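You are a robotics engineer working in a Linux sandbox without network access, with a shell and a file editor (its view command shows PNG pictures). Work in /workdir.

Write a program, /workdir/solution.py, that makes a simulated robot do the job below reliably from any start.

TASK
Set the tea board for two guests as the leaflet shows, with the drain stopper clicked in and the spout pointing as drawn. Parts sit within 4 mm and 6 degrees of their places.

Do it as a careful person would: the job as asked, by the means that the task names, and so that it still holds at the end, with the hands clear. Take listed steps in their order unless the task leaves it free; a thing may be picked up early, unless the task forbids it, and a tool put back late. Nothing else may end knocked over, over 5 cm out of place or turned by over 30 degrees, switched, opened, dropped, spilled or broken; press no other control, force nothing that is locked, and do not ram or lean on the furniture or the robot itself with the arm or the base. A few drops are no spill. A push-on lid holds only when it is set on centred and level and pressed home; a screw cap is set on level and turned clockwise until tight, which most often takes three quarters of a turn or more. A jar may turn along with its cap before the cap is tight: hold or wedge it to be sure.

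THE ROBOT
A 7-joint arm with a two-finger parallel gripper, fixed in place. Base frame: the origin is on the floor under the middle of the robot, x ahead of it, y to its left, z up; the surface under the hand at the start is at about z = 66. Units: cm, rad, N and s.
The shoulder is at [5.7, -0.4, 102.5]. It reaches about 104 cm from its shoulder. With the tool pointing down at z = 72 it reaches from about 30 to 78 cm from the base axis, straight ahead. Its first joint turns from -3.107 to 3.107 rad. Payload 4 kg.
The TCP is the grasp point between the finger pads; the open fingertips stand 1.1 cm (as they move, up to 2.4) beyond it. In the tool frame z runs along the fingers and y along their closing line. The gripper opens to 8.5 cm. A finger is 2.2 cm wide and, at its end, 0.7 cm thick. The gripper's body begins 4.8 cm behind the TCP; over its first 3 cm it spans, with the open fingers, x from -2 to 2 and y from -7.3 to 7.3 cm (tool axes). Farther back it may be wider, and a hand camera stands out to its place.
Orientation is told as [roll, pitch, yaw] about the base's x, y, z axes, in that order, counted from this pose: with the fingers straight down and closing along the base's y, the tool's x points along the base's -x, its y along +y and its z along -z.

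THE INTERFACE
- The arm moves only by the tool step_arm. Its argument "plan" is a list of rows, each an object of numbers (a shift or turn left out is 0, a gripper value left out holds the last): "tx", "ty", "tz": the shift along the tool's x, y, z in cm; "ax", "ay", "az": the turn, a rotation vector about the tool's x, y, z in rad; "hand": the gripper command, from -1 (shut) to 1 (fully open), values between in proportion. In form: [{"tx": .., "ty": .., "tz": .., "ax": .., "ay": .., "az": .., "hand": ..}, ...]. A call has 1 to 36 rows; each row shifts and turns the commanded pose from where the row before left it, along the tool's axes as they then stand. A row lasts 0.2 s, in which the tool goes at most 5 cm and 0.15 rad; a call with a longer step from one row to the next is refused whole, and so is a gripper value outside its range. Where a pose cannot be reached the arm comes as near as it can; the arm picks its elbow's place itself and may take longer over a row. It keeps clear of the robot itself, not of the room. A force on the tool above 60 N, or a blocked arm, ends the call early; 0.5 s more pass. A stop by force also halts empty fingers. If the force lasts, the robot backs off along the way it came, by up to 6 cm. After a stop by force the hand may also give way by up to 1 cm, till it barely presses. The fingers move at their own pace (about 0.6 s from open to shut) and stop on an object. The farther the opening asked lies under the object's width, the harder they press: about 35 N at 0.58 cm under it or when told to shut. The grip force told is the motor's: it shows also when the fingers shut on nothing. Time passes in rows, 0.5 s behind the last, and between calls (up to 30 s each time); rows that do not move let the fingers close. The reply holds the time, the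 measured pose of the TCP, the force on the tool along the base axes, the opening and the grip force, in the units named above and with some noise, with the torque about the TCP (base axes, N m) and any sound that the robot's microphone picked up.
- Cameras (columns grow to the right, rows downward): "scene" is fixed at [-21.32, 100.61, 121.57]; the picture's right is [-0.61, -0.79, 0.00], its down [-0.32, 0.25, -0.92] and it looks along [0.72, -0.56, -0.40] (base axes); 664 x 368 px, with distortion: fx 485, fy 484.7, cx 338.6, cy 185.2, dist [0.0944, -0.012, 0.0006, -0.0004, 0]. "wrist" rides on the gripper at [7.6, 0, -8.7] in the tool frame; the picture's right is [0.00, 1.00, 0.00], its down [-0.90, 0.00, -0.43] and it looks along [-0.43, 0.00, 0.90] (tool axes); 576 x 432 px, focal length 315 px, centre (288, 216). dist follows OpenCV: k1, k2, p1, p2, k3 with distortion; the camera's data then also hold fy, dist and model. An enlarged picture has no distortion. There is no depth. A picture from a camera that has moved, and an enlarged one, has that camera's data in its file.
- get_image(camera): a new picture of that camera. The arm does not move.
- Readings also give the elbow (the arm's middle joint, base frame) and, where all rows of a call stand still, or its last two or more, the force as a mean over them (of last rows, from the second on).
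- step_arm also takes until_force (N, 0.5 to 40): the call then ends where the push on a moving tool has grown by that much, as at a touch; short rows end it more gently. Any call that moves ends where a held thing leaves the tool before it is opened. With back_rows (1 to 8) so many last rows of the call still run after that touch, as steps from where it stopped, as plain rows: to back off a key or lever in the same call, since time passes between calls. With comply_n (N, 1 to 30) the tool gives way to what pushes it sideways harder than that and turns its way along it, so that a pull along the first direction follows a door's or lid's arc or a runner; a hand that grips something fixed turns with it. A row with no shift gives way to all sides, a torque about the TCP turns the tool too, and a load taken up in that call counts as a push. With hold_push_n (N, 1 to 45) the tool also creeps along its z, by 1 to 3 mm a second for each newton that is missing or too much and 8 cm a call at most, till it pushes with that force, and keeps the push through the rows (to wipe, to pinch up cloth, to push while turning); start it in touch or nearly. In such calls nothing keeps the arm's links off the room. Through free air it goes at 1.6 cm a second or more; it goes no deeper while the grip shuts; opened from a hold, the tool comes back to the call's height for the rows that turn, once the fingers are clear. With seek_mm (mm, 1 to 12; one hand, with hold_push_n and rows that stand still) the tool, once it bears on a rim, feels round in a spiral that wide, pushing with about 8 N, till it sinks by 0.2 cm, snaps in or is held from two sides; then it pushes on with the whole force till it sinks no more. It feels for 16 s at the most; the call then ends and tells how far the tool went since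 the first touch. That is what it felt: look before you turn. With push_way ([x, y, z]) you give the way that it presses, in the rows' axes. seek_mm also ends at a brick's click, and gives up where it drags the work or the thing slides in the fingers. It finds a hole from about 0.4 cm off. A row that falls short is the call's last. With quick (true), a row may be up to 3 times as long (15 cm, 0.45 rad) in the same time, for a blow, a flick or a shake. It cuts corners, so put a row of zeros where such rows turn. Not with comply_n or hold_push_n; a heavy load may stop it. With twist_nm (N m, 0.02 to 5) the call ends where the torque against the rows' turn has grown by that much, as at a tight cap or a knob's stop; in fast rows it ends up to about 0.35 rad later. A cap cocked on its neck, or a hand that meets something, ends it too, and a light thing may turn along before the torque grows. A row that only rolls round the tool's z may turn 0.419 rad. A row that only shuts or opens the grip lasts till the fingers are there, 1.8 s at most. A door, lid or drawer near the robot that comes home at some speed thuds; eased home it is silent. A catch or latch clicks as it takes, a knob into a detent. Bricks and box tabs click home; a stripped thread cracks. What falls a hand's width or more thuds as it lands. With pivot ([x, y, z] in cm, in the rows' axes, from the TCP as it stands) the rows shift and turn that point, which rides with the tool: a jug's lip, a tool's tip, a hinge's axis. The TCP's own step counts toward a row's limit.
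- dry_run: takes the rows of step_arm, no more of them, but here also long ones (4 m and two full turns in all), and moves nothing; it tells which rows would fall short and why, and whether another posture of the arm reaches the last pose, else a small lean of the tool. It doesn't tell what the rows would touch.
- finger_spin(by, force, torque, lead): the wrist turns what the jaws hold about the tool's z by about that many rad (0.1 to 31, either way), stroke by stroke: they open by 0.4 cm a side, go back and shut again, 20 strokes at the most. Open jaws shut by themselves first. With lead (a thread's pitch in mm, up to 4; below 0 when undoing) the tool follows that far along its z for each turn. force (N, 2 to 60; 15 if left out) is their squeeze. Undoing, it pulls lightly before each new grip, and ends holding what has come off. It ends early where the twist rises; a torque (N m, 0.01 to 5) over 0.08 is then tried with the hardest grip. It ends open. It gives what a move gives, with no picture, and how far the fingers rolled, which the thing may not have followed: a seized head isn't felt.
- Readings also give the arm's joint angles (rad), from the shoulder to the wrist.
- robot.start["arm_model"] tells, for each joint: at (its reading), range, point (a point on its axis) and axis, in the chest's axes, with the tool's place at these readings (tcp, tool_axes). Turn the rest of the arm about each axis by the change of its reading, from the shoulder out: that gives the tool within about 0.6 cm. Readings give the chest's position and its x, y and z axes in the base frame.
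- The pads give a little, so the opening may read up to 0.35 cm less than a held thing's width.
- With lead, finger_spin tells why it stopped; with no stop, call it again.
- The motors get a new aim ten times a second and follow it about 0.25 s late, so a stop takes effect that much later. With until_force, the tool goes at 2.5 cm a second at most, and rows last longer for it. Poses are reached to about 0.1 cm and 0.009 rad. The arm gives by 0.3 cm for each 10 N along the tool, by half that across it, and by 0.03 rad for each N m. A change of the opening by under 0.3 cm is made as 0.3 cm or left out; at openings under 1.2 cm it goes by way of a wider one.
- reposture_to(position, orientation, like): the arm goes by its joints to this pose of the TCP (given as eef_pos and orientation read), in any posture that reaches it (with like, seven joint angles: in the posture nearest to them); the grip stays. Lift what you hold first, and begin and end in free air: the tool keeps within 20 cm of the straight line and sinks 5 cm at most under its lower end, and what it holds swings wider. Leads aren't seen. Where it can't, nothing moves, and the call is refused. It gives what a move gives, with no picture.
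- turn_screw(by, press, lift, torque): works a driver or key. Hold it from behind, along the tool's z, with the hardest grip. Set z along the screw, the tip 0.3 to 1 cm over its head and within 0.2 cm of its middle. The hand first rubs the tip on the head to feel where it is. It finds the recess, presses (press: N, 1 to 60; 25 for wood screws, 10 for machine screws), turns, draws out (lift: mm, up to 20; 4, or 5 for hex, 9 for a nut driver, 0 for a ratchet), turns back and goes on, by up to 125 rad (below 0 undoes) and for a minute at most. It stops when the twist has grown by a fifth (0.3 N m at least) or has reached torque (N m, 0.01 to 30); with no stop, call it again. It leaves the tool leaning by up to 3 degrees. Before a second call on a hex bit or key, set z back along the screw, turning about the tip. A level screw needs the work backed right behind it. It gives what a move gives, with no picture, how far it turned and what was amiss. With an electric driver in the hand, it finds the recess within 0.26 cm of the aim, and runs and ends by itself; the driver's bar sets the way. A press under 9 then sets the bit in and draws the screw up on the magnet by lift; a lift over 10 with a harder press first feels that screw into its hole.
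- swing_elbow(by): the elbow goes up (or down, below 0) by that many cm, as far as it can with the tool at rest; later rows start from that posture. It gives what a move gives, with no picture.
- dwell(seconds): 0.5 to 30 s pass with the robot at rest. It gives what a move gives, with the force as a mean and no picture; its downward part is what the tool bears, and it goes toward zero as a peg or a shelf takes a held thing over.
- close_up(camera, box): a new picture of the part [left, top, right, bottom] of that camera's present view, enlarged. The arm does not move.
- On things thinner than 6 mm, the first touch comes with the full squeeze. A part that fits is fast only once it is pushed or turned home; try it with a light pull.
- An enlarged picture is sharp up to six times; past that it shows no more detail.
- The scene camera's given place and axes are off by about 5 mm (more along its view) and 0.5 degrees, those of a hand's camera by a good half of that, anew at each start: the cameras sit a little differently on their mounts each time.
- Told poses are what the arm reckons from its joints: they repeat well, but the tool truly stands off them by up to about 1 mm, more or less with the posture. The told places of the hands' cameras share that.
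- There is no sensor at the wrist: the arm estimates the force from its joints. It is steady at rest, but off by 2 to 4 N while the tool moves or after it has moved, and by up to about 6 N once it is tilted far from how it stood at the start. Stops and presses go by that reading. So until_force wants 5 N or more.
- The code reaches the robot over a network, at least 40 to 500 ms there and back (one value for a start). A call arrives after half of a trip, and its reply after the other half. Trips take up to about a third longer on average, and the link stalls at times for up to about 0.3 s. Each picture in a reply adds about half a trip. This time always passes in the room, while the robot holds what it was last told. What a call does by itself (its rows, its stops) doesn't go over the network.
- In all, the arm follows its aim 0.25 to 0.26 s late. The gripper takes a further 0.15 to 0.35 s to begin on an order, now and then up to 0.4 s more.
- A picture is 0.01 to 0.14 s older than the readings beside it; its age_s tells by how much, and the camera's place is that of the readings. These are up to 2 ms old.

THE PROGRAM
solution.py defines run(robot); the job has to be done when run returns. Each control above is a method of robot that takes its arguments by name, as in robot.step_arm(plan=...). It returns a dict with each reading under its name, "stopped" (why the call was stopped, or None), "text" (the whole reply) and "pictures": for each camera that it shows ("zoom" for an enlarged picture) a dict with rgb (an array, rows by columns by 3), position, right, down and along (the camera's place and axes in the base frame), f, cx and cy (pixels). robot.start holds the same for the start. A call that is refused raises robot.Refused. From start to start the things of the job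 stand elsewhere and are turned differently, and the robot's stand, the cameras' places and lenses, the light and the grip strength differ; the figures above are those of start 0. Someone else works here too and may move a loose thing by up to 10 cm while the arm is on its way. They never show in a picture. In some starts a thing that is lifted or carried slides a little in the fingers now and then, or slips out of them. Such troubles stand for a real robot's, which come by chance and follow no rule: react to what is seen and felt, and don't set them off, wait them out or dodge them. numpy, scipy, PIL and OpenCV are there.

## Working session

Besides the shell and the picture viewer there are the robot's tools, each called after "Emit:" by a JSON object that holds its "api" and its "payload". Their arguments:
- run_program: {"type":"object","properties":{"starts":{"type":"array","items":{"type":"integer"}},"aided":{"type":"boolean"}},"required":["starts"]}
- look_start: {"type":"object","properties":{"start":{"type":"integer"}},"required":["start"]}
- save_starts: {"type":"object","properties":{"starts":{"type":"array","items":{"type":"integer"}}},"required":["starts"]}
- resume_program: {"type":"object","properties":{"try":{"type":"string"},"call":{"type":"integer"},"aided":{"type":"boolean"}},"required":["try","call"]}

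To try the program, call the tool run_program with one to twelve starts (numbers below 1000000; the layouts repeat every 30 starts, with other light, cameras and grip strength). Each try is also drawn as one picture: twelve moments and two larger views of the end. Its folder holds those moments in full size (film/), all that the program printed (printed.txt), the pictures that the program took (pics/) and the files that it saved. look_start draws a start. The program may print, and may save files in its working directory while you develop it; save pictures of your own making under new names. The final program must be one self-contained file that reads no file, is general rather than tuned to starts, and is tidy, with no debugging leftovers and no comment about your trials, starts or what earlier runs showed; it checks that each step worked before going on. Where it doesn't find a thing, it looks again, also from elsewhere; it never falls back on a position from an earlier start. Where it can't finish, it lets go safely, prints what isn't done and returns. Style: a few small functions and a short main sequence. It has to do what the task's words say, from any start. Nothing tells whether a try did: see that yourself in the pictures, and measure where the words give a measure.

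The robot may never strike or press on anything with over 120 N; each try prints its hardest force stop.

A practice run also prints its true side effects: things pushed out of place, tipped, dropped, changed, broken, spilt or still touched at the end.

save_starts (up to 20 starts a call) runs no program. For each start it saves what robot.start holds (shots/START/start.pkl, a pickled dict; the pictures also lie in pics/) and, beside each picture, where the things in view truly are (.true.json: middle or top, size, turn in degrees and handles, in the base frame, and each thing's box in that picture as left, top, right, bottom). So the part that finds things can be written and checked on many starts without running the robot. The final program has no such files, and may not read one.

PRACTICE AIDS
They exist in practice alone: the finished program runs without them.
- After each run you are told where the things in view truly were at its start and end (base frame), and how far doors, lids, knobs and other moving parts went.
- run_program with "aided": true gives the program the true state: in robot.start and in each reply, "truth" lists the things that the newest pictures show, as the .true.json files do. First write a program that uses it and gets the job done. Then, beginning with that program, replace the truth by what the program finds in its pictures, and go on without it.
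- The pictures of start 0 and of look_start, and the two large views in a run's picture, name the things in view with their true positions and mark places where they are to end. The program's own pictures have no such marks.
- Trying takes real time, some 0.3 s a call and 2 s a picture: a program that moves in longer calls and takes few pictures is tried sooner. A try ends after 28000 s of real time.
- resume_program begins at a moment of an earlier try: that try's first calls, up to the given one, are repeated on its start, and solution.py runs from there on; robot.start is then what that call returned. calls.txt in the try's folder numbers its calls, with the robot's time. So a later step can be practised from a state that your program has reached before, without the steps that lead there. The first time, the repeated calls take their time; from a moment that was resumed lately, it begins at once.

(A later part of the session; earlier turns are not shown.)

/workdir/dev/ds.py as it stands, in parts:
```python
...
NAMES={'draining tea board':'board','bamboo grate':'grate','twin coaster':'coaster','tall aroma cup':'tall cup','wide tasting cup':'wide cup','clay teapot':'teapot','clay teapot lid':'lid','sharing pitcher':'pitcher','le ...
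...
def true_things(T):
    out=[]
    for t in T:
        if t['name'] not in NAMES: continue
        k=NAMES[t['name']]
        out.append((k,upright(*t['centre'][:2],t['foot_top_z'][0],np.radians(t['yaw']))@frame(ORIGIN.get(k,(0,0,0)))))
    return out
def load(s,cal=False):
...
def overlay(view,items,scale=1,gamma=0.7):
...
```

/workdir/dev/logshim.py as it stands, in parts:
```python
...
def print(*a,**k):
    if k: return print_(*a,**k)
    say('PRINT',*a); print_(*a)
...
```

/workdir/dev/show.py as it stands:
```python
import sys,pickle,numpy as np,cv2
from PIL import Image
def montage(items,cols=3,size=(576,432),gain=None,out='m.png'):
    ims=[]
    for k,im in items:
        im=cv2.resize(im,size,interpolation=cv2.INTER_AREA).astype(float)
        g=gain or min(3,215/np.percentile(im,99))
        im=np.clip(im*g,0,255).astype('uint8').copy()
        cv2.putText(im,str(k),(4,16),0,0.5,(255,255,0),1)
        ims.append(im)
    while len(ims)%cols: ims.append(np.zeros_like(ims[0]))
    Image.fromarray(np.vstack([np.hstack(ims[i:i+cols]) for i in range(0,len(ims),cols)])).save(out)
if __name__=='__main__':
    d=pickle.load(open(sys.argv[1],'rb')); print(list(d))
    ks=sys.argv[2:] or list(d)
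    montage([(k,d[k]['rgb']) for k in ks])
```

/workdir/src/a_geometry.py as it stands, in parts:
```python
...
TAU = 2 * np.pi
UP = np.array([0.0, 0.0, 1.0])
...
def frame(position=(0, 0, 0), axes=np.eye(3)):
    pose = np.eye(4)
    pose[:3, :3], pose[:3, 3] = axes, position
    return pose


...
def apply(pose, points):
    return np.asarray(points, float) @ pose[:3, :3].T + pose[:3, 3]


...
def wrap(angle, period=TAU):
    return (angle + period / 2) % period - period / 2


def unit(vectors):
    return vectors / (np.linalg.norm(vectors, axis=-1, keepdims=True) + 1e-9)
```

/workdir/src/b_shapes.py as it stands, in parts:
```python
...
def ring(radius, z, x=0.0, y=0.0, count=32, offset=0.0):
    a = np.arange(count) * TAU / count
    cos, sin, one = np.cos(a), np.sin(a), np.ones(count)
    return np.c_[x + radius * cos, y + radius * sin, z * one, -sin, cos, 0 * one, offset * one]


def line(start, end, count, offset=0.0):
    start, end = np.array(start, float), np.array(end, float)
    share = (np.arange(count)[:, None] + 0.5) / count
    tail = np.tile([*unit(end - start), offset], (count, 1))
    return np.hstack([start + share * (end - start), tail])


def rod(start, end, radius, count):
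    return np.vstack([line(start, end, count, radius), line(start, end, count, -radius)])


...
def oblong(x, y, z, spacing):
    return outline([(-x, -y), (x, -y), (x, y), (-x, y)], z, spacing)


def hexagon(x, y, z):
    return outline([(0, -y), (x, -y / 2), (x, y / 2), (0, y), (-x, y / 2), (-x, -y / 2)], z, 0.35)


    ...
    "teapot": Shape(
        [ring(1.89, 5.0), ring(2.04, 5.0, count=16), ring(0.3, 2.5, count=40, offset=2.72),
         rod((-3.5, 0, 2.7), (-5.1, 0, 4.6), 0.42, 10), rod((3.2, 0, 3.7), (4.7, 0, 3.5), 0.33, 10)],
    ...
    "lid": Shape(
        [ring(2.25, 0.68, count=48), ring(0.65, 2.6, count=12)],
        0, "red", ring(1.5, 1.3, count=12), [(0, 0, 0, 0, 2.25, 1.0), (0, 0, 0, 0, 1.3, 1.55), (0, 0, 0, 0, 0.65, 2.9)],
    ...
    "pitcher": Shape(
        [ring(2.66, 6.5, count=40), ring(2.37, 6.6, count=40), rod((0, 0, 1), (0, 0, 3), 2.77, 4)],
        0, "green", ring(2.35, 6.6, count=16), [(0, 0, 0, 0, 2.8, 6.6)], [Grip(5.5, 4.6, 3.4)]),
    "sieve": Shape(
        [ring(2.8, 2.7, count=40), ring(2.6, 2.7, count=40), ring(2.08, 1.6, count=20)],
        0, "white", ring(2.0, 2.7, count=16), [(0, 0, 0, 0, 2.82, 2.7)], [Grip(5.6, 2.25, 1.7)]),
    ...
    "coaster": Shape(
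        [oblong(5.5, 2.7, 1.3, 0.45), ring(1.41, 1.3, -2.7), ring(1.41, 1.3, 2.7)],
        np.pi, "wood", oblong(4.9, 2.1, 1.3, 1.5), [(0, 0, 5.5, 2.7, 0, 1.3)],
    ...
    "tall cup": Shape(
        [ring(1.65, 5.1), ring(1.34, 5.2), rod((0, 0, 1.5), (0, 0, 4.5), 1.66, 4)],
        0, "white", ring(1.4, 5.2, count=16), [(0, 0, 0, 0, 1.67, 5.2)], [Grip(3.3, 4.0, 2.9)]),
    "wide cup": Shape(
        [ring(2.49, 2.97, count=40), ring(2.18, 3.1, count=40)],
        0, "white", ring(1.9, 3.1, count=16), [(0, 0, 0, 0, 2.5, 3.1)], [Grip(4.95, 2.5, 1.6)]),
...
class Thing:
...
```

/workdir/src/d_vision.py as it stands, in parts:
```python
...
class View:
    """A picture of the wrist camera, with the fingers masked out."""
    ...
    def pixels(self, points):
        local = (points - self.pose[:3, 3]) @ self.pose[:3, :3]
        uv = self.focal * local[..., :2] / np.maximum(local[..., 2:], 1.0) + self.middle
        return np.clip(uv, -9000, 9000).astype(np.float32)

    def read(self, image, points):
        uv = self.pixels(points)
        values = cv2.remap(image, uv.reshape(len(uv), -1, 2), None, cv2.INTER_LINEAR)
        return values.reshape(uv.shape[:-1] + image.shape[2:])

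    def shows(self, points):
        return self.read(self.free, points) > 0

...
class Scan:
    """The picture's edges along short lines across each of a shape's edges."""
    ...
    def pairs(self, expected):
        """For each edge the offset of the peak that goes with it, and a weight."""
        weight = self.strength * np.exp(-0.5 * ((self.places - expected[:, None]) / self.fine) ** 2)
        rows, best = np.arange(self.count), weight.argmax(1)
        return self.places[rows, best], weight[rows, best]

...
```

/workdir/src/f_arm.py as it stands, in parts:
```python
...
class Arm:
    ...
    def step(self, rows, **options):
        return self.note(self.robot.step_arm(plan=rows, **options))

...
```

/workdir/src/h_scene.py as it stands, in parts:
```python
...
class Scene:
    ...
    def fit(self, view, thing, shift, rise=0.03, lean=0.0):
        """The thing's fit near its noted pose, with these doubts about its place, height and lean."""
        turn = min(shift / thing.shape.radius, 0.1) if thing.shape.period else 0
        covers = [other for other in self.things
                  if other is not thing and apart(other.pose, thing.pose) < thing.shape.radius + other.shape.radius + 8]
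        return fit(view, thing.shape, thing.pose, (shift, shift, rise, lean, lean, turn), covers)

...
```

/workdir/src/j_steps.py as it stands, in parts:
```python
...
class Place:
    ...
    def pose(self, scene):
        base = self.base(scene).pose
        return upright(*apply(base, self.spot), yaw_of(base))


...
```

Emit:
{"api": "run_program", "payload": {"starts": [0,2,3,6], "aided": true}}

```text
start 0: the program ran to its end; ended at 312 s after 148 calls; force stops 0; side effects: gf strainer is still touched; picture: runs/013_start0/film.png
truly, at the start (base frame, cm): draining tea board middle [60.5, 42.0, 68.7], turned -90.0 degrees; bamboo grate middle [58.3, 70.4, 67.4], turned 176.0 degrees; twin coaster middle [67.6, 16.1, 66.6], turned -103.0 degrees; tall aroma cup middle [41.4, 47.5, 68.6], turned -140.0 degrees; wide tasting cup middle [41.3, 40.0, 67.5], turned 54.0 degrees; bamboo grate middle [77.9, -2.7, 67.4], turned -169.0 degrees; twin coaster middle [79.2, 20.4, 66.6], turned 100.0 degrees; tall aroma cup middle [45.1, 61.7, 68.6], turned 37.0 degrees; wide tasting cup middle [41.9, 32.2, 67.5], turned 97.0 degrees; clay teapot middle [57.8, 17.4, 68.5], turned -85.0 degrees; clay teapot lid middle [49.8, 21.4, 67.4], turned -82.0 degrees; sharing pitcher middle [63.2, 4.0, 69.3], turned -95.0 degrees; leaf sieve middle [55.3, 3.7, 67.3], turned -95.0 degrees; clay tortoise middle [57.6, -3.5, 67.3], turned -92.0 degrees; drain stopper middle [49.1, 9.4, 66.9], turned -76.0 degrees
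truly, at the end (base frame, cm): draining tea board middle [60.5, 42.0, 68.7], turned -90.0 degrees; bamboo grate middle [60.4, 34.6, 71.9], turned 90.0 degrees; twin coaster middle [67.6, 16.1, 66.6], turned -103.0 degrees; tall aroma cup middle [41.4, 47.5, 68.6], turned -140.0 degrees; wide tasting cup middle [41.3, 40.0, 67.5], turned 54.0 degrees; bamboo grate middle [60.4, 49.4, 71.9], turned -90.0 degrees; twin coaster middle [79.2, 20.4, 66.6], turned 100.0 degrees; tall aroma cup middle [45.1, 61.7, 68.6], turned 37.0 degrees; wide tasting cup middle [41.9, 32.2, 67.5], turned 97.0 degrees; clay teapot middle [65.8, 49.6, 74.0], turned -88.0 degrees; clay teapot lid middle [66.0, 49.6, 77.2], turned -119.0 degrees; sharing pitcher middle [66.0, 38.1, 74.8], turned -71.0 degrees; leaf sieve middle [66.2, 38.1, 80.8], turned -41.0 degrees; clay tortoise middle [65.6, 30.7, 72.7], turned -90.0 degrees; leaflet middle [94.8, 40.9, 79.3], turned -90.0 degrees
the pitcher was not seen under the sieve
not done: still held

start 2: the program ran to its end; ended at 470 s after 304 calls; force stops 0; side effects: none; picture: runs/013_start2/film.png
truly, at the start (base frame, cm): draining tea board middle [55.5, 32.0, 68.7], turned -90.0 degrees; bamboo grate middle [54.5, 61.3, 67.4], turned -53.0 degrees; twin coaster middle [59.8, 8.3, 66.6], turned -93.0 degrees; tall aroma cup middle [40.7, 21.4, 68.6], turned -55.0 degrees; wide tasting cup middle [39.6, 28.5, 67.5], turned 160.0 degrees; bamboo grate middle [74.6, -14.8, 67.4], turned -94.0 degrees; twin coaster middle [73.9, 6.7, 66.6], turned -178.0 degrees; tall aroma cup middle [39.3, 37.5, 68.6], turned 78.0 degrees; wide tasting cup middle [38.9, 13.7, 67.5], turned 132.0 degrees; clay teapot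 middle [50.9, 8.3, 68.5], turned -82.0 degrees; clay teapot lid middle [42.1, 4.1, 67.4], turned -123.0 degrees; sharing pitcher middle [55.2, -3.8, 69.3], turned -84.0 degrees; leaf sieve middle [45.7, -4.7, 67.3], turned -165.0 degrees; clay tortoise middle [54.2, -13.5, 67.3], turned -92.0 degrees; drain stopper middle [62.1, -0.2, 66.9], turned 84.0 degrees
truly, at the end (base frame, cm): draining tea board middle [55.5, 32.0, 68.7], turned -90.0 degrees; bamboo grate middle [55.4, 24.6, 71.9], turned -90.0 degrees; twin coaster middle [49.9, 24.7, 72.1], turned -91.0 degrees; tall aroma cup middle [50.0, 27.5, 75.0], turned -9.0 degrees; wide tasting cup middle [49.8, 22.0, 73.9], turned 38.0 degrees; bamboo grate middle [55.5, 39.4, 71.9], turned -90.0 degrees; twin coaster middle [49.9, 39.5, 72.1], turned -90.0 degrees; tall aroma cup middle [50.0, 42.3, 75.0], turned 91.0 degrees; wide tasting cup middle [49.9, 36.7, 73.9], turned 142.0 degrees; clay teapot middle [60.6, 39.4, 74.0], turned -93.0 degrees; clay teapot lid middle [60.5, 39.4, 77.2], turned -12.0 degrees; sharing pitcher middle [61.1, 28.0, 74.8], turned -50.0 degrees; leaf sieve middle [61.2, 28.1, 77.8], turned -131.0 degrees; clay tortoise middle [60.5, 20.7, 72.7], turned -90.0 degrees; leaflet middle [87.4, 41.8, 79.3], turned -82.0 degrees
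the fingers did not close on the tall cup

start 3: the program ran to its end; ended at 442 s after 269 calls; force stops 0; side effects: none; picture: runs/013_start3/film.png
truly, at the start (base frame, cm): draining tea board middle [55.5, 37.0, 68.7], turned -90.0 degrees; bamboo grate middle [52.5, 68.9, 67.4], turned -100.0 degrees; twin coaster middle [61.1, 13.7, 66.6], turned -87.0 degrees; tall aroma cup middle [38.9, 52.9, 68.6], turned -117.0 degrees; wide tasting cup middle [39.2, 35.4, 67.5], turned -3.0 degrees; bamboo grate middle [74.0, -8.5, 67.4], turned -90.0 degrees; twin coaster middle [73.4, 14.1, 66.6], turned -9.0 degrees; tall aroma cup middle [37.6, 42.6, 68.6], turned -53.0 degrees; wide tasting cup middle [39.9, 24.4, 67.5], turned -101.0 degrees; clay teapot middle [52.3, 11.6, 68.5], turned -89.0 degrees; clay teapot lid middle [67.9, 3.3, 67.4], turned -143.0 degrees; sharing pitcher middle [59.3, -0.4, 69.3], turned -87.0 degrees; leaf sieve middle [48.4, 0.6, 67.3], turned 22.0 degrees; clay tortoise middle [75.6, 2.4, 67.3], turned -81.0 degrees; drain stopper middle [42.3, 16.5, 66.9], turned -149.0 degrees
truly, at the end (base frame, cm): draining tea board middle [55.5, 37.0, 68.7], turned -90.0 degrees; bamboo grate middle [55.5, 29.6, 71.9], turned -90.0 degrees; twin coaster middle [49.9, 29.7, 72.1], turned -90.0 degrees; tall aroma cup middle [50.0, 32.4, 75.0], turned -110.0 degrees; wide tasting cup middle [49.8, 27.0, 73.9], turned 50.0 degrees; bamboo grate middle [55.4, 44.4, 71.9], turned -90.0 degrees; twin coaster middle [49.9, 44.3, 72.1], turned 90.0 degrees; tall aroma cup middle [50.0, 47.0, 75.0], turned -39.0 degrees; wide tasting cup middle [50.0, 41.6, 73.9], turned -80.0 degrees; clay teapot middle [60.8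, 44.6, 74.0], turned -87.0 degrees; clay teapot lid middle [60.9, 44.5, 77.2], turned -107.0 degrees; sharing pitcher middle [61.1, 33.1, 74.8], turned -60.0 degrees; leaf sieve middle [61.1, 33.1, 77.8], turned 89.0 degrees; clay tortoise middle [60.5, 25.7, 72.7], turned -90.0 degrees; leaflet middle [86.2, 45.0, 79.3], turned -83.0 degrees

start 6: the program ran to its end; ended at 162 s after 103 calls; force stops 0; side effects: gf grate0 is still touched; picture: runs/013_start6/film.png
truly, at the start (base frame, cm): draining tea board middle [60.5, 42.0, 68.7], turned -90.0 degrees; bamboo grate middle [59.7, 76.5, 67.4], turned 119.0 degrees; twin coaster middle [63.7, 16.6, 66.6], turned -92.0 degrees; tall aroma cup middle [43.6, 58.2, 68.6], turned -148.0 degrees; wide tasting cup middle [41.7, 39.3, 67.5], turned 137.0 degrees; bamboo grate middle [80.6, 1.4, 67.5], turned 1.0 degrees; twin coaster middle [81.4, 20.5, 66.6], turned 163.0 degrees; tall aroma cup middle [44.2, 46.8, 68.6], turned -116.0 degrees; wide tasting cup middle [42.4, 29.1, 67.5], turned -71.0 degrees; clay teapot middle [54.6, 18.0, 68.5], turned -87.0 degrees; clay teapot lid middle [47.1, 21.2, 67.4], turned -79.0 degrees; sharing pitcher middle [67.8, -4.1, 69.3], turned -169.0 degrees; leaf sieve middle [61.5, 5.0, 67.3], turned 57.0 degrees; clay tortoise middle [59.4, -4.2, 67.3], turned -37.0 degrees; drain stopper middle [47.8, 6.3, 66.9], turned -62.0 degrees
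truly, at the end (base frame, cm): draining tea board middle [60.5, 42.0, 68.7], turned -90.0 degrees; bamboo grate middle [60.5, 34.4, 74.8], turned -90.0 degrees; twin coaster middle [63.7, 16.6, 66.6], turned -92.0 degrees; tall aroma cup middle [43.6, 58.2, 68.6], turned -148.0 degrees; wide tasting cup middle [41.7, 39.3, 67.5], turned 137.0 degrees; bamboo grate middle [60.4, 49.4, 71.9], turned 90.0 degrees; twin coaster middle [81.4, 20.5, 66.6], turned 163.0 degrees; tall aroma cup middle [44.2, 46.8, 68.6], turned -116.0 degrees; wide tasting cup middle [42.4, 29.1, 67.5], turned -71.0 degrees; clay teapot middle [54.6, 18.0, 68.5], turned -87.0 degrees; clay teapot lid middle [47.1, 21.2, 67.4], turned -79.0 degrees; sharing pitcher middle [67.8, -4.1, 69.3], turned -169.0 degrees; leaf sieve middle [61.5, 5.0, 67.3], turned 57.0 degrees; clay tortoise middle [59.4, -4.2, 67.3], turned -37.0 degrees; drain stopper middle [63.5, 34.5, 69.1], turned -47.0 degrees; leaflet middle [88.9, 51.7, 79.3], turned -86.0 degrees
the grate does not sit right yet
the board was not seen under the grate
not done: still held
```

```bash
cd /workdir; cut -c1-150 runs/013_start6/dev.txt; echo; grep -B6 -A12 "PRINT" runs/013_start2/dev.txt | cut -c1-210; grep -h "touch\|HEARD\|STOP\|SHORT" runs/013_start[023]/dev.txt | cut -c1-120 | head -40
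```

```text
  16 #8 mount [-0.08  0.27 -0.26] err [-0.07 -0.13 -0.02] yaw -0.1 true tilt 0
  22 #11     approach stopper ok [0.94, 0.94] moved [-0.08 -0.05  0.  ] err [-0.08 -0.05  0.  ] yaw 0.0 true tilt 0
  22 #11 pick stopper [47.72  6.25 66.  ] tilt 0.00 cost 1.1 gap 1.8
  33 #18     held stopper ok [0.96, 0.99] moved [-0.06 -0.07  0.03] lean 0.2 err [-0.24 -0.08  0.02] yaw 0.0 true tilt 1 w 2.35
  33 #18     line_up board ok [0.88, 0.88] moved [-0.06  0.04  0.02] err [-0.13 -0.09  0.01] yaw -0.1 true tilt 0
  37 #21     touch 0.37 [ 0.02 -0.03] [ 0.64  1.22  0.29  0.86 -0.31  1.1   0.12]
  40 #24     held stopper ok [0.97, 0.99] moved [-0.03 -0.01  0.  ] lean 0.5 err [-0.2  -0.09  0.1 ] yaw -0.0 true tilt 0 w 2.35
  40 #24     line_up board ok [0.91, 0.91] moved [-0.03 -0.01  0.01] err [-0.15 -0.09  0.02] yaw -0.1 true tilt 0
  44 #27     touch 0.27 [-0.03  0.01] [ 0.64  1.22  0.28  0.85 -0.29  1.11  0.11]
  46 #30     held stopper ok [0.98, 0.99] moved [-0.01 -0.   -0.01] lean 0.2 err [-0.15 -0.1   0.09] yaw 0.0 true tilt 1 w 2.35
  46 #30     line_up board ok [0.92, 0.91] moved [ 0.02 -0.    0.  ] err [-0.13 -0.1   0.02] yaw -0.1 true tilt 0
  50 #33     touch 0.35 [-0.03 -0.08] [ 0.63  1.22  0.27  0.85 -0.28  1.11  0.11]
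  55 #38     sits_right board ok [0.9, 0.9] moved [ 0.07 -0.01 -0.01] err [-0.06 -0.1   0.01] yaw -0.1 true tilt 0
  55 #38     sits_right stopper ok [0.96, 0.96] moved [-0.03  0.04  0.  ] err [-0.13 -0.15 -0.04] yaw 0.0 true tilt 0
  55 #38     sits stopper True 0.27
  65 #42 HEARD snap
  73 #47     approach grate ok [0.82, 0.82] moved [-0.07 -0.05  0.07] err [-0.07 -0.05  0.07] yaw -0.2 true tilt 0
  73 #47 pick grate [80.53  1.35 66.07] tilt 0.15 cost 2.8 gap 1.8
  84 #54     held grate ok [0.94, 0.96] moved [-0.06 -0.13 -0.05] lean 0.3 err [-0.16 -0.12  0.24] yaw 0.3 true tilt 0 w 1.37
  84 #54     line_up board ok [0.95, 0.95] moved [-0.01 -0.06  0.  ] err [-0.07 -0.17  0.01] yaw -0.2 true tilt 0
  95 #57     touch 0.15 [-0.09  0.04] [ 0.71  1.25  0.03  0.68 -0.12  1.1   0.62]
 100 #62     sits_right board ok [0.94, 0.94] moved [-0.03  0.04 -0.01] err [-0.11 -0.13  0.  ] yaw -0.1 true tilt 0
 100 #62     sits_right grate ok [0.82, 0.82] moved [-0.02  0.02  0.05] err [-0.1  -0.16  0.1 ] yaw -0.2 true tilt 0
 100 #62     sits grate True 0.51
 104 #65     approach grate ok [0.84, 0.84] moved [-0.17 -0.08  0.06] err [-0.17 -0.08  0.06] yaw 0.1 true tilt 0
 104 #65 pick grate [59.53 76.42 66.06] tilt 0.79 cost 6.0 gap 1.8
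 117 #72     held grate ok [0.49, 0.89] moved [-0.07  0.   -0.49] lean 0.7 err [-0.08  0.05  0.3 ] yaw -0.0 true tilt 1 w 1.4
 117 #72     line_up board ok [0.94, 0.94] moved [ 0.03  0.09 -0.01] err [-0.08 -0.03 -0.01] yaw -0.0 true tilt 0
 120 #75     touch 1.08 [-0.01 -0.05] [ 1.16  1.48  1.08  0.67 -0.33  1.45 -1.77]
 128 #78     held grate ok [0.71, 0.72] moved [-0.18 -0.08 -0.11] lean 0.3 err [-0.03 -0.04  0.23] yaw -0.1 true tilt 0 w 1.4
 128 #78     line_up board ok [0.95, 0.95] moved [-0.03 -0.19 -0.04] err [-0.11 -0.23 -0.05] yaw -0.0 true tilt 0
 132 #81     touch 1.02 [-0.02 -0.05] [-0.11  1.58 -1.34  0.82  0.62  1.31  1.56]
 134 #84     held grate ok [0.84, 0.85] moved [ 0.07 -0.15  0.08] lean 0.3 err [-0.05 -0.16  0.13] yaw -0.1 true tilt 0 w 1.4
 134 #84     line_up board ok [0.97, 0.97] moved [0.06 0.04 0.01] err [-0.05 -0.19 -0.04] yaw -0.1 true tilt 0
 138 #87     touch 1.10 [-0.   -0.08] [-0.11  1.57 -1.32  0.83  0.61  1.3   1.56]
 144 #92     sits_right board ok [0.85, 0.85] moved [ 0.06 -0.02  0.  ] err [ 0.01 -0.2  -0.04] yaw -0.1 true tilt 0
 144 #92     sits_right grate MISSED [0.3, 0.39] moved [0. 0. 0.] err [-0.01 -0.19 -0.99] yaw -0.1 true tilt 0
 144 #93 SEARCH grate [60.49 34.41 70.51] -> {'name': 'bamboo grate', 'centre': [60.5, 34.6, 72.9], 'size': [14.5, 19.0, 2.8], 'yaw': -180.0, 'tilt': 
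 144 #93     sits grate False 28.52
 144 #93 PRINT the grate does not sit right yet
 150 #96     approach grate ok [0.83, 0.82] moved [-0.14 -0.06  0.08] err [-0.14 -0.06  0.08] yaw -0.0 true tilt 0
 150 #96 pick grate [60.36 34.54 71.58] tilt 0.00 cost 2.5 gap 1.8
 161 #103     held grate ok [0.96, 0.97] moved [-0.06 -0.13  0.19] lean 0.2 err [-0.06 -0.07  0.24] yaw 0.2 true tilt 0 w 1.37
 161 #103     line_up board MISSED [0.0, 0.0] moved [0. 0. 0.] err [ 0.01 -0.2  -0.04] yaw -0.1 true tilt 0
 161 #103 PRINT the board was not seen under the grate
 161 #103 RECOVER [60.5  34.44 77.12] 1.37
 161 #103 PRINT not done: still held

 396 #251     touch 0.13 [0.03 0.03] [ 0.42  0.83 -0.09  1.61  0.11  0.79 -0.06]
 401 #256     sits_right board ok [0.98, 0.98] moved [ 0.02 -0.02 -0.  ] err [ 0.   -0.05  0.03] yaw -0.1 true tilt 0
 401 #256     sits_right wide cup ok [0.7, 0.7] moved [-0.09 -0.07  0.01] err [ 0.04 -0.05  0.06] yaw -0.0 true tilt 0
 401 #256     sits wide cup True 0.30
 405 #259     approach tall cup ok [0.64, 0.64] moved [-0.07 -0.1   0.01] err [-0.07 -0.1   0.01] yaw 0.0 true tilt 0
 405 #259 pick tall cup [39.23 37.4  66.01] tilt 0.00 cost 0.5 gap 1.8
 411 #263 PRINT the fingers did not close on the tall cup
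 411 #263 RECOVER [39.18 37.46 71.37] 0.0
 418 #268     approach tall cup MISSED [0.09, 0.15] moved [0. 0. 0.] err [ 1.13 -9.8   0.01] yaw 0.0 true tilt 0
 418 #269 SEARCH tall cup [39.23 37.4  66.01] -> {'name': 'tall aroma cup', 'centre': [38.1, 47.2, 68.6], 'size': [3.4, 3.2, 5.2], 'yaw': 78.0, 'tilt': 0, 'foot_top_z': [66.0, 71.2]}
 421 #271     approach tall cup ok [0.67, 0.67] moved [-0.04 -0.08  0.01] err [-0.04 -0.08  0.01] yaw 0.0 true tilt 0
 421 #271 pick tall cup [38.06 47.12 66.01] tilt 0.00 cost 0.5 gap 1.8
 432 #278     held tall cup ok [0.67, 0.77] moved [-0.04  0.01  0.18] lean 1.0 err [-0.1  -0.1   0.16] yaw 0.0 true tilt 0 w 3.36
 432 #278     line_up coaster ok [0.88, 0.88] moved [ 0.01 -0.04  0.  ] err [ 0.   -0.12  0.03] yaw 0.6 true tilt 0
 438 #281     touch 0.14 [0.05 0.08] [ 0.62  0.98 -0.27  1.21  0.26  0.96  0.31]
 444 #286     sits_right board ok [0.95, 0.95] moved [-0.01 -0.    0.  ] err [-0.01 -0.05  0.03] yaw -0.1 true tilt 0
 444 #286     sits_right tall cup ok [0.6, 0.59] moved [0.04 0.03 0.  ] err [-0.03 -0.12  0.05] yaw 0.0 true tilt 0
 444 #286     sits tall cup True 0.56
 447 #289     approach tall cup ok [0.56, 0.56] moved [-0.07 -0.01  0.01] err [-0.07 -0.01  0.01] yaw 0.0 true tilt 0
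  49 #21     touch 0.11 [0.03 0.  ] [ 0.63  1.22  0.26  0.85 -0.28  1.1   0.11]
  68 #30 HEARD snap
 103 #44     touch -0.12 [-0.28 -0.05] [ 0.74  1.23  0.08  0.71 -0.14  1.06  0.38]
 141 #61     touch 0.03 [-0.1  -0.04] [ 1.25  1.21  0.85  1.34 -0.32  0.68 -1.2 ]
 177 #79     touch 0.10 [ 0.11 -0.02] [ 0.63  1.22 -0.11  0.75  0.05  0.88  0.22]
 213 #97     touch 0.06 [0.09 0.  ] [ 0.51  1.18  0.1   0.83 -0.1   1.13 -0.43]
 247 #115     touch 0.02 [0.   0.07] [ 0.56  1.11 -0.02  0.89  0.03  0.98 -0.07]
 282 #133     touch -0.16 [0.01 0.03] [ 0.64  1.15 -0.12  0.75  0.09  0.94  0.02]
  40 #21     touch 0.34 [ 0.01 -0.06] [ 0.3   1.05 -0.3   1.31  0.38  0.86 -0.2 ]
  47 #27     touch 0.44 [0.07 0.  ] [ 0.3   1.05 -0.29  1.3   0.37  0.87 -0.18]
  55 #33     touch 0.25 [-0.   -0.06] [ 0.31  1.05 -0.28  1.3   0.36  0.86 -0.18]
  70 #42 HEARD snap
 101 #56     touch 0.10 [-0.02  0.03] [ 0.61  1.   -0.17  1.29  0.29  0.75 -0.56]
 132 #73     touch 0.05 [-0.13 -0.07] [ 0.61  0.83  0.1   1.8   0.31  0.27 -0.84]
 160 #91     touch 0.21 [0.07 0.02] [ 0.53  1.22 -0.29  0.76  0.29  1.21 -0.08]
 188 #109     touch 0.04 [0.05 0.02] [ 0.3   0.99 -0.11  1.3   0.14  0.85 -0.45]
 215 #127     touch 0.14 [0.07 0.01] [ 0.38  1.02 -0.22  1.14  0.23  1.01 -0.09]
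 243 #145     touch -0.22 [-0.06  0.01] [ 0.56  1.18 -0.47  0.72  0.59  1.37  1.16]
 272 #163     touch 0.04 [0.09 0.05] [ 0.4   1.09 -0.21  0.86  0.2   1.34 -0.05]
 299 #181     touch -0.03 [-0.    0.11] [ 0.54  1.04 -0.39  1.28  0.44  0.9   0.55]
 326 #199     touch 0.01 [0.09 0.02] [ 0.29  0.89 -0.36  1.65  0.46  0.68  0.68]
 352 #217     touch -0.04 [-0.02 -0.04] [ 0.63  1.03 -0.16  1.14  0.17  1.14 -0.1 ]
 381 #237     touch 0.55 [0.05 0.1 ] [ 0.41  0.83 -0.1   1.59  0.1   0.82 -0.05]
 389 #245     touch 0.70 [0.06 0.06] [ 0.44  0.81 -0.07  1.64  0.13  0.76 -0.08]
 396 #251     touch 0.13 [0.03 0.03] [ 0.42  0.83 -0.09  1.61  0.11  0.79 -0.06]
 438 #281     touch 0.14 [0.05 0.08] [ 0.62  0.98 -0.27  1.21  0.26  0.96  0.31]
 463 #299     touch 0.11 [0.01 0.11] [ 0.38  0.83 -0.28  1.57  0.29  0.78  0.42]
  39 #21     touch 0.14 [-0.05 -0.01] [ 0.45  1.06 -0.12  1.23  0.13  0.86 -0.07]
  55 #30 HEARD snap
  87 #44     touch 0.31 [0.02 0.04] [ 0.71  1.16 -0.05  0.88  0.05  1.11 -0.41]
 100 #49     touch 0.19 [-0.12  0.03] [ 0.72  1.15 -0.05  0.92  0.06  1.07 -0.41]
 131 #66     touch 0.05 [-0.11 -0.15] [ 0.01  0.96 -0.54  1.74  0.27  0.25  0.71]
 159 #84     touch 0.07 [ 0.07 -0.01] [ 0.58  1.15 -0.23  0.92  0.21  0.94  0.13]
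 186 #102     touch 0.02 [ 0.04 -0.01] [ 0.5   0.94  0.06  1.41  0.04  0.66 -0.5 ]
 213 #120     touch 0.08 [0.04 0.02] [ 0.49  1.06 -0.1   1.01  0.1   1.07 -0.07]
 243 #138     touch -0.01 [0.1  0.07] [ 0.63  1.06 -0.13  0.94  0.14  0.99 -0.01]
 272 #156     touch 0.05 [ 0.01 -0.03] [ 0.52  1.14 -0.21  0.74  0.27  1.41  0.54]
 301 #174     touch -0.02 [ 0.03 -0.01] [ 0.63  1.1  -0.35  1.12  0.38  0.99  0.56]
 328 #192     touch 0.01 [ 0.06 -0.04] [ 0.4   0.93 -0.33  1.54  0.4   0.74  0.67]
 354 #210     touch -0.01 [0.05 0.04] [ 0.7   0.99 -0.12  1.21  0.13  0.94 -0.15]
```

```bash
cd /workdir && cat > dev/logs.py <<'E'
from ds import *
np.set_printoptions(precision=2,suppress=True,linewidth=200)
def load_log(run):
    L=pickle.load(open(run+'/log.pkl','rb'))
    for l in L:
        raw=[t for t in l['truth'] if t['name'] in NAMES]
        l['W']=[Thing(k,p) for k,p in true_things(raw)]
        for t,r in zip(l['W'],raw): t.tilt=r['tilt']
        l['run']=run
    return L
def view_of(l,m=None): return View(l['pic'],l['hand'],l['opening'],l['mount'] if m is None else m)
E
cat > dev/t_rz.py <<'E'
from logs import *
kinds=['stopper','teapot','lid','pitcher','sieve','tall cup','wide cup','coaster']
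rs=np.arange(0.3,3.3,0.02); zs=np.arange(0,7.2,0.04)
acc={k:np.zeros((2,len(zs),len(rs))) for k in kinds}
a=np.arange(24)*TAU/24
for run in sorted(glob.glob('runs/013_*')):
    for l in load_log(run)[4:]:
        v=view_of(l)
        gx=cv2.Sobel(v.tone,-1,1,0)/8; gy=cv2.Sobel(v.tone,-1,0,1)/8
        for t in l['W']:
            if t.kind not in kinds or t.tilt>1: continue
            d=np.linalg.norm(t.pose[:3,3]-v.pose[:3,3])
            if d>27: continue
            cov=[o for o in l['W'] if o is not t]
            f=fit(v,t.shape,t.pose,(.15,.15,.02,0,0,.02*(t.shape.period>0)),cov)
            if f.in_view<0.5: continue
            P=f.pose@frame((2.7,0,0)) if t.kind=='coaster' else f.pose
            for an in a:
                e=np.array([np.cos(an),np.sin(an),0]); 
                pts=apply(P,rs[None,:,None]*e+zs[:,None,None]*UP)
                tan=P[:3,:3]@np.array([-e[1],e[0],0])
                uv=v.pixels(pts); tt=unit(v.pixels(pts+0.1*tan)-uv)
                X=v.read(gx,pts); Y=v.read(gy,pts); ok=v.shows(pts)
                n=np.linalg.norm(X*-tt[...,1:]+Y*tt[...,:1],axis=2); al=np.linalg.norm(X*tt[...,:1]+Y*tt[...,1:],axis=2)
                acc[t.kind][0]+=ok*np.maximum(n-al,0)**2/(np.maximum(n-al,0)**2+0.05**2); acc[t.kind][1]+=ok
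ims=[]
for k in kinds:
    m=acc[k][0]/(acc[k][1]+1); im=cv2.applyColorMap(np.uint8(255*np.clip(m/0.9,0,1)),cv2.COLORMAP_TURBO)[::-1,:,::-1]
    im=cv2.resize(im,None,fx=2.5,fy=4,interpolation=cv2.INTER_NEAREST).copy()
    pk=np.argwhere((m==maximum_filter(m,7))&(m>0.3))
    print(k,[(round(float(rs[c]),2),round(float(zs[r]),2),round(float(m[r,c]),2)) for r,c in sorted(pk,key=lambda p:-m[p[0],p[1]])[:8]])
    ims.append((k,im))
montage(ims,cols=4,size=(375,720),gain=1)
E
export OMP_NUM_THREADS=1; time python dev/t_rz.py
```

```text
stopper [(1.16, 1.84, 0.93), (1.28, 0.72, 0.59), (1.58, 0.24, 0.46), (0.74, 0.04, 0.33)]
teapot [(1.9, 5.0, 0.74), (2.02, 5.16, 0.62), (3.04, 2.88, 0.46), (3.06, 2.4, 0.45), (2.82, 3.92, 0.4), (2.64, 0.56, 0.35)]
lid [(2.28, 0.72, 0.81), (0.66, 2.56, 0.53), (0.56, 1.52, 0.52), (0.52, 2.4, 0.5), (0.48, 2.72, 0.41)]
pitcher [(2.4, 6.6, 0.95), (2.7, 6.56, 0.91), (2.56, 6.92, 0.76), (2.62, 0.36, 0.47), (2.42, 0.84, 0.44), (2.78, 1.0, 0.4), (2.84, 2.72, 0.37), (2.8, 2.32, 0.37)]
sieve [(2.04, 1.76, 0.95), (2.82, 2.72, 0.95), (2.74, 2.48, 0.88), (2.6, 2.72, 0.86), (1.4, 0.2, 0.8), (2.56, 1.92, 0.8), (2.78, 1.56, 0.8), (2.32, 3.16, 0.59)]
tall cup [(1.38, 5.2, 0.98), (1.72, 5.2, 0.95), (1.54, 5.52, 0.81), (1.58, 4.92, 0.8), (1.66, 4.48, 0.75), (1.64, 0.96, 0.5), (1.3, 3.6, 0.47), (1.8, 4.04, 0.46)]
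wide cup [(2.52, 3.12, 0.96), (2.18, 3.08, 0.83), (0.94, 0.68, 0.53), (2.82, 3.8, 0.33), (2.88, 4.24, 0.31)]
coaster [(1.44, 1.36, 0.68), (1.36, 1.0, 0.52)]
real	0m24.656s
user	0m24.253s
sys	0m0.304s
```

View /workdir/m.png

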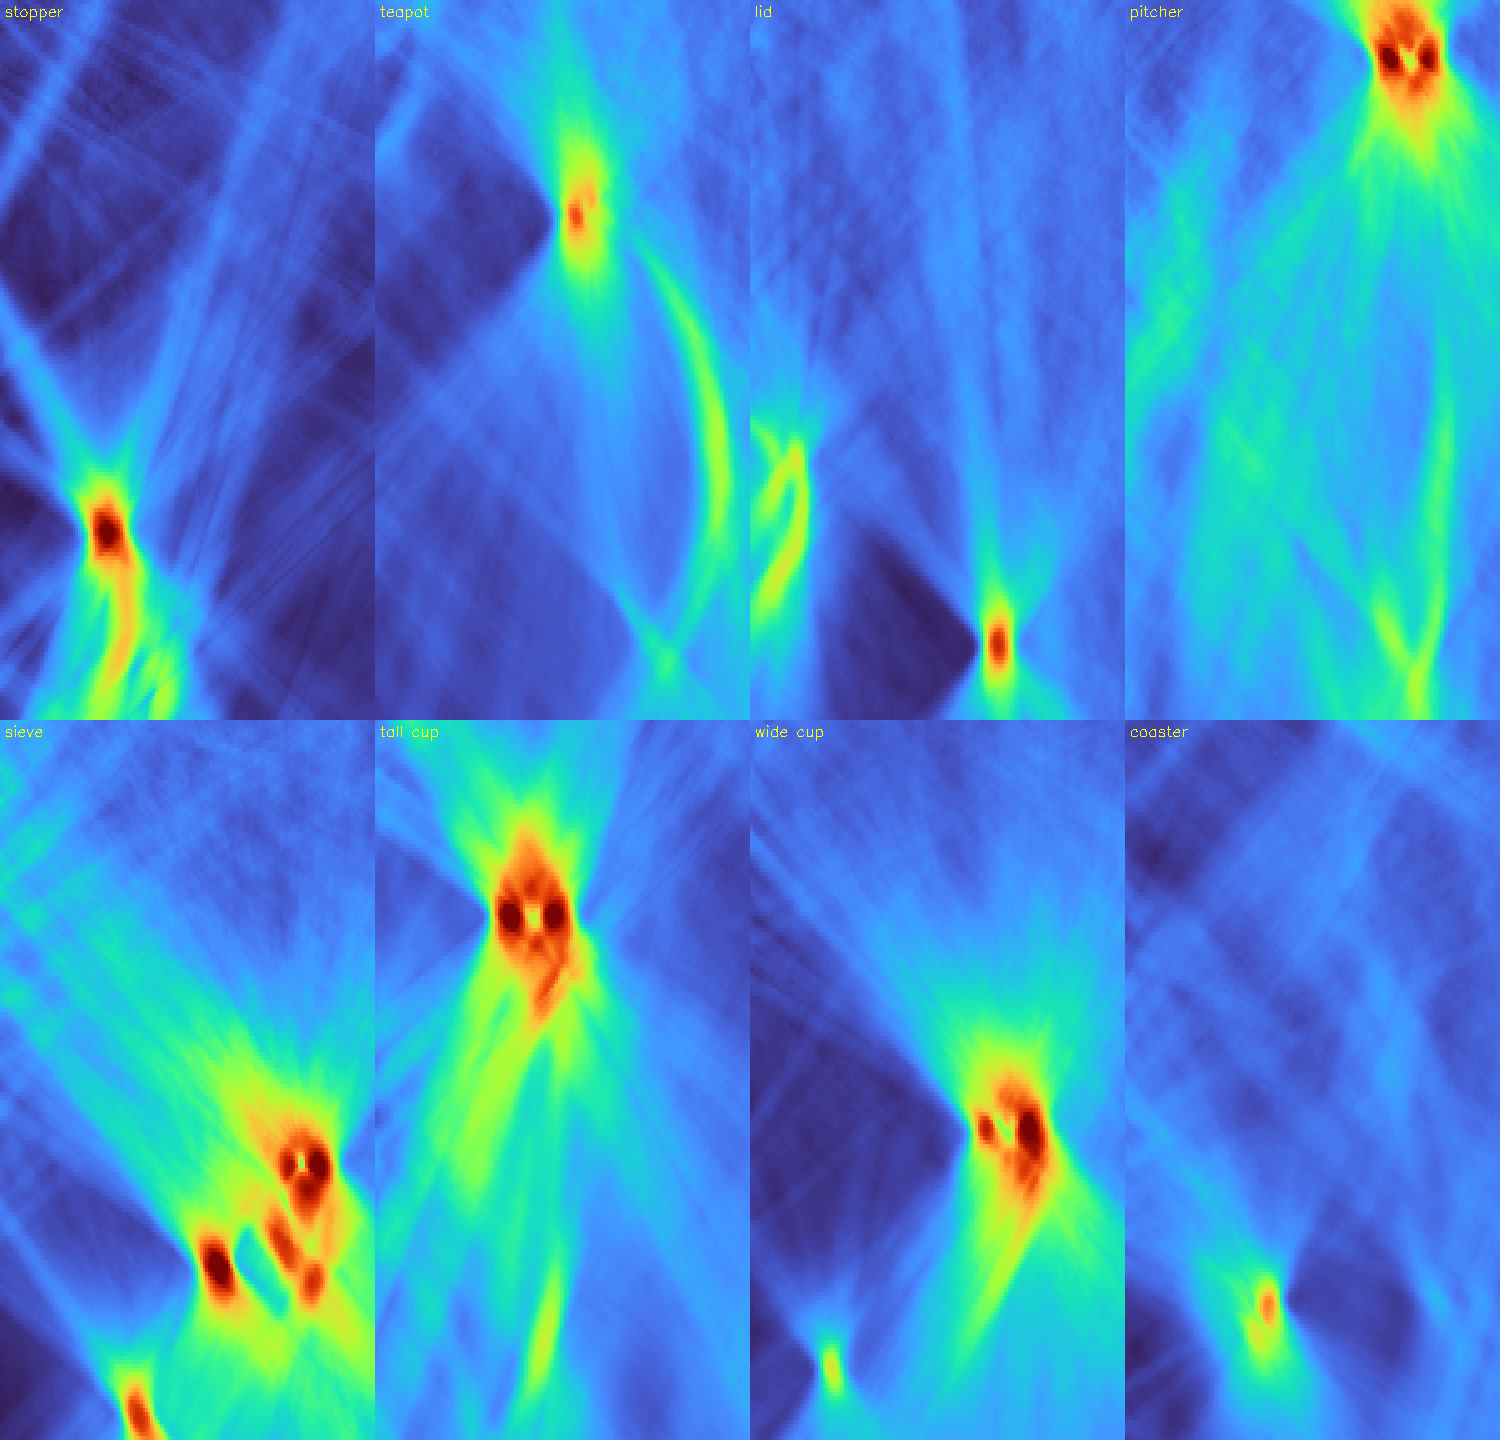

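```bash
cd /workdir && python - <<'E'
s=open('src/b_shapes.py').read()
s=s.replace("[ring(2.66, 6.5, count=40), ring(2.37, 6.6, count=40), rod((0, 0, 1), (0, 0, 3), 2.77, 4)]","[ring(2.7, 6.58, count=40), ring(2.39, 6.6, count=40), rod((0, 0, 1), (0, 0, 3.5), 2.78, 5)]")
s=s.replace("[ring(2.8, 2.7, count=40), ring(2.6, 2.7, count=40), ring(2.08, 1.6, count=20)]","[ring(2.82, 2.7, count=40), ring(2.6, 2.7, count=24), ring(2.04, 1.75, count=32), ring(1.4, 0.2, count=16)]")
s=s.replace("[ring(1.65, 5.1), ring(1.34, 5.2), rod((0, 0, 1.5), (0, 0, 4.5), 1.66, 4)]","[ring(1.71, 5.2), ring(1.37, 5.2), rod((0, 0, 1.5), (0, 0, 4.5), 1.66, 4)]")
s=s.replace("[ring(2.49, 2.97, count=40), ring(2.18, 3.1, count=40)]","[ring(2.51, 3.1, count=40), ring(2.18, 3.1, count=40), ring(0.94, 0.68, count=8)]")
s=s.replace("ring(2.25, 0.68, count=48)","ring(2.27, 0.7, count=48)")
s=s.replace("ring(1.41, 1.3, -2.7), ring(1.41, 1.3, 2.7)","ring(1.43, 1.3, -2.7), ring(1.43, 1.3, 2.7)")
s=s.replace("ring(2.04, 5.0, count=16), ","")
open('src/b_shapes.py','w').write(s)
E
cat > dev/t_par.py <<'E'
from logs import *
from scipy.optimize import minimize
def gather(kind,dmax=30,runs='runs/013_*',tiltmax=0):
    out=[]
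    for run in sorted(glob.glob(runs)):
        for l in load_log(run)[1:]:
            for t in l['W']:
                if t.kind!=kind or t.tilt>tiltmax: continue
                v=view_of(l) if l['tag']!='survey' else None
                if v is None or np.linalg.norm(t.pose[:3,3]-v.pose[:3,3])>dmax: continue
                cov=[o for o in l['W'] if o is not t]
                f=fit(v,t.shape,t.pose,(.15,.15,.02,0,0,.004 if kind in('teapot','tortoise') else .01),cov)
                if f.in_view>(0.3 if kind=='board' else 0.55): out.append((v,f.pose,cov))
    return out
def tune(data,model,x0,step,names):
    x=np.array(x0,float); step=np.array(step,float)
    def score(x):
        E=np.vstack(model(*x)); s=[]
        for v,p,cov in data:
            sc=Scan(v,E,p,0.05); s.append(sc.pairs(np.zeros(sc.count))[1].mean() if sc.count>5 else 0)
        return np.mean(s)
    best=score(x); print('start',round(best,3),len(data))
    for rnd in range(5):
        for i in range(len(x)):
            for d in (1,-1):
                while True:
                    y=x.copy(); y[i]+=d*step[i]; s=score(y)
                    if s>best+1e-4: x,best=y,s
                    else: break
        step*=0.6
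    print(dict(zip(names.split(),x.round(2).tolist())),round(best,3)); return x
if __name__=='__main__':
  k=sys.argv[1]
  if k=='teapot':
    D=gather('teapot')[::2]
    tune(D,lambda r,z,o:[ring(r,z,count=40,offset=o)],[.3,2.5,2.72],[.1,.1,.05],'r z o')
    tune(D,lambda a,b,c,d,r,y:[rod((a,y,b),(a-1.3,y,d),r,10)],[-3.6,2.8,0,4.3,.42,0],[1e-9,.15,1e-9,.15,.04,.04],'x0 z0 - z1 r y')
    tune(D,lambda x,z,r,y:[rod((x,y,z),(x+1,y,z),r,10)],[3.3,3.7,.3,0],[1e-9,.15,.04,.04],'x z r y')
    def handle(x,z,R,r):
        a=np.linspace(-1.9,1.9,14); c,s=np.cos(a),np.sin(a); E=np.c_[x+R*c,0*a,z+R*s,-s,0*a,c,r+0*a]
        return [E,E*[1,1,1,1,1,1,-1]]
    tune(D,handle,[3.9,2.6,1.2,.3],[.15,.15,.1,.04],'x z R r')
  if k=='grate':
    D=gather('grate',26)[::3]
    tune(D,lambda x,y,z:[oblong(x,y,z,.5)],[7.25,9.5,.9],[.04,.04,.06],'x y z')
    def slots(p,w,y0,y1,z):
        edges=[]
        for x in p*np.arange(-4,5):
            for side in (-1,1):
                edges+=[line((x+dx,side*y0,z),(x+dx,side*y1,z),3) for dx in (-w,w)]
                edges+=[line((x-.1,side*y,z),(x+.1,side*y,z),1) for y in (y0,y1)]
        return edges
    tune(D,slots,[1.4,.175,1.3,8.1,.9],[.01,.02,.05,.05,.06],'p w y0 y1 z')
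  if k=='board':
    D=gather('board',36)[::3]
    tune(D,lambda x,y,z:[oblong(x,y,z,.6)],[16,11,5.5],[.04,.04,.06],'x y z')
  if k=='tortoise':
    D=gather('tortoise')
    for x0 in ([1.7,2.25,1.3],[1.14,1.5,2.1],[.43,.58,2.5]): tune(D,lambda x,y,z:[hexagon(x,y,z)],x0,[.05,.05,.1],'x y z')
    tune(D,lambda y,z,r,o:[ring(r,z,0,y,16,o)],[-2.9,1.3,.1,.55],[.06,.1,.05,.05],'y z r o')
    def feet(x,y,z,r):
        return [E[np.abs(wrap(np.arctan2(-E[:,3],E[:,4])-np.arctan2(sy,sx*1.2)))<1.2] for sx in(-1,1) for sy in(-1,1) for E in [ring(.01,z,sx*x,sy*y,16,r)]]
    tune(D,feet,[1.45,1.33,.45,.5],[.06,.06,.1,.05],'x y z r')
E
export OMP_NUM_THREADS=1; (python dev/t_par.py teapot > /tmp/a.txt; python dev/t_par.py board >> /tmp/a.txt) & (python dev/t_par.py grate > /tmp/b.txt;  python dev/t_par.py tortoise >> /tmp/b.txt); wait; cat /tmp/a.txt /tmp/b.txt
python - <<'E'
import sys; sys.path.insert(0,'dev')
from logs import *
L=load_log('runs/013_start0'); ims=[]
for l in [l for l in L if l['held']=='sieve'][:1]+[l for l in L if l['held']=='teapot'][:1]+[l for l in L if l['tag']=='approach'][3:5]:
    v=view_of(l); ims.append((l['tag'],overlay(v,[(t.kind,t.pose) for t in l['W'] if t.kind in('pitcher','teapot','tortoise')],2)))
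montage(ims,cols=2,size=(864,648),gain=1)
E
```

```text
start 0.69 15
{'r': 0.3, 'z': 2.62, 'o': 2.74} 0.711
start 0.652 15
{'x0': -3.6, 'z0': 2.4, '-': 0.0, 'z1': 4.59, 'r': 0.44, 'y': 0.0} 0.734
start 0.654 15
{'x': 3.3, 'z': 4.2, 'r': 0.3, 'y': -0.01} 0.812
start 0.593 15
{'x': 3.69, 'z': 2.84, 'R': 1.26, 'r': 0.26} 0.715
start 0.897 14
{'x': 16.02, 'y': 11.01, 'z': 5.5} 0.905
start 0.668 13
{'x': 7.28, 'y': 9.53, 'z': 0.93} 0.774
start 0.653 13
{'p': 1.4, 'w': 0.15, 'y0': 1.35, 'y1': 8.05, 'z': 1.01} 0.703
start 0.797 24
{'x': 1.66, 'y': 2.23, 'z': 1.31} 0.835
start 0.922 24
{'x': 1.15, 'y': 1.52, 'z': 2.11} 0.94
start 0.78 24
{'x': 0.45, 'y': 0.58, 'z': 2.43} 0.861
start 0.671 24
{'y': -2.89, 'z': 1.36, 'r': 0.07, 'o': 0.55} 0.692
start 0.618 24
{'x': 1.33, 'y': 1.26, 'z': 0.53, 'r': 0.5} 0.744
```

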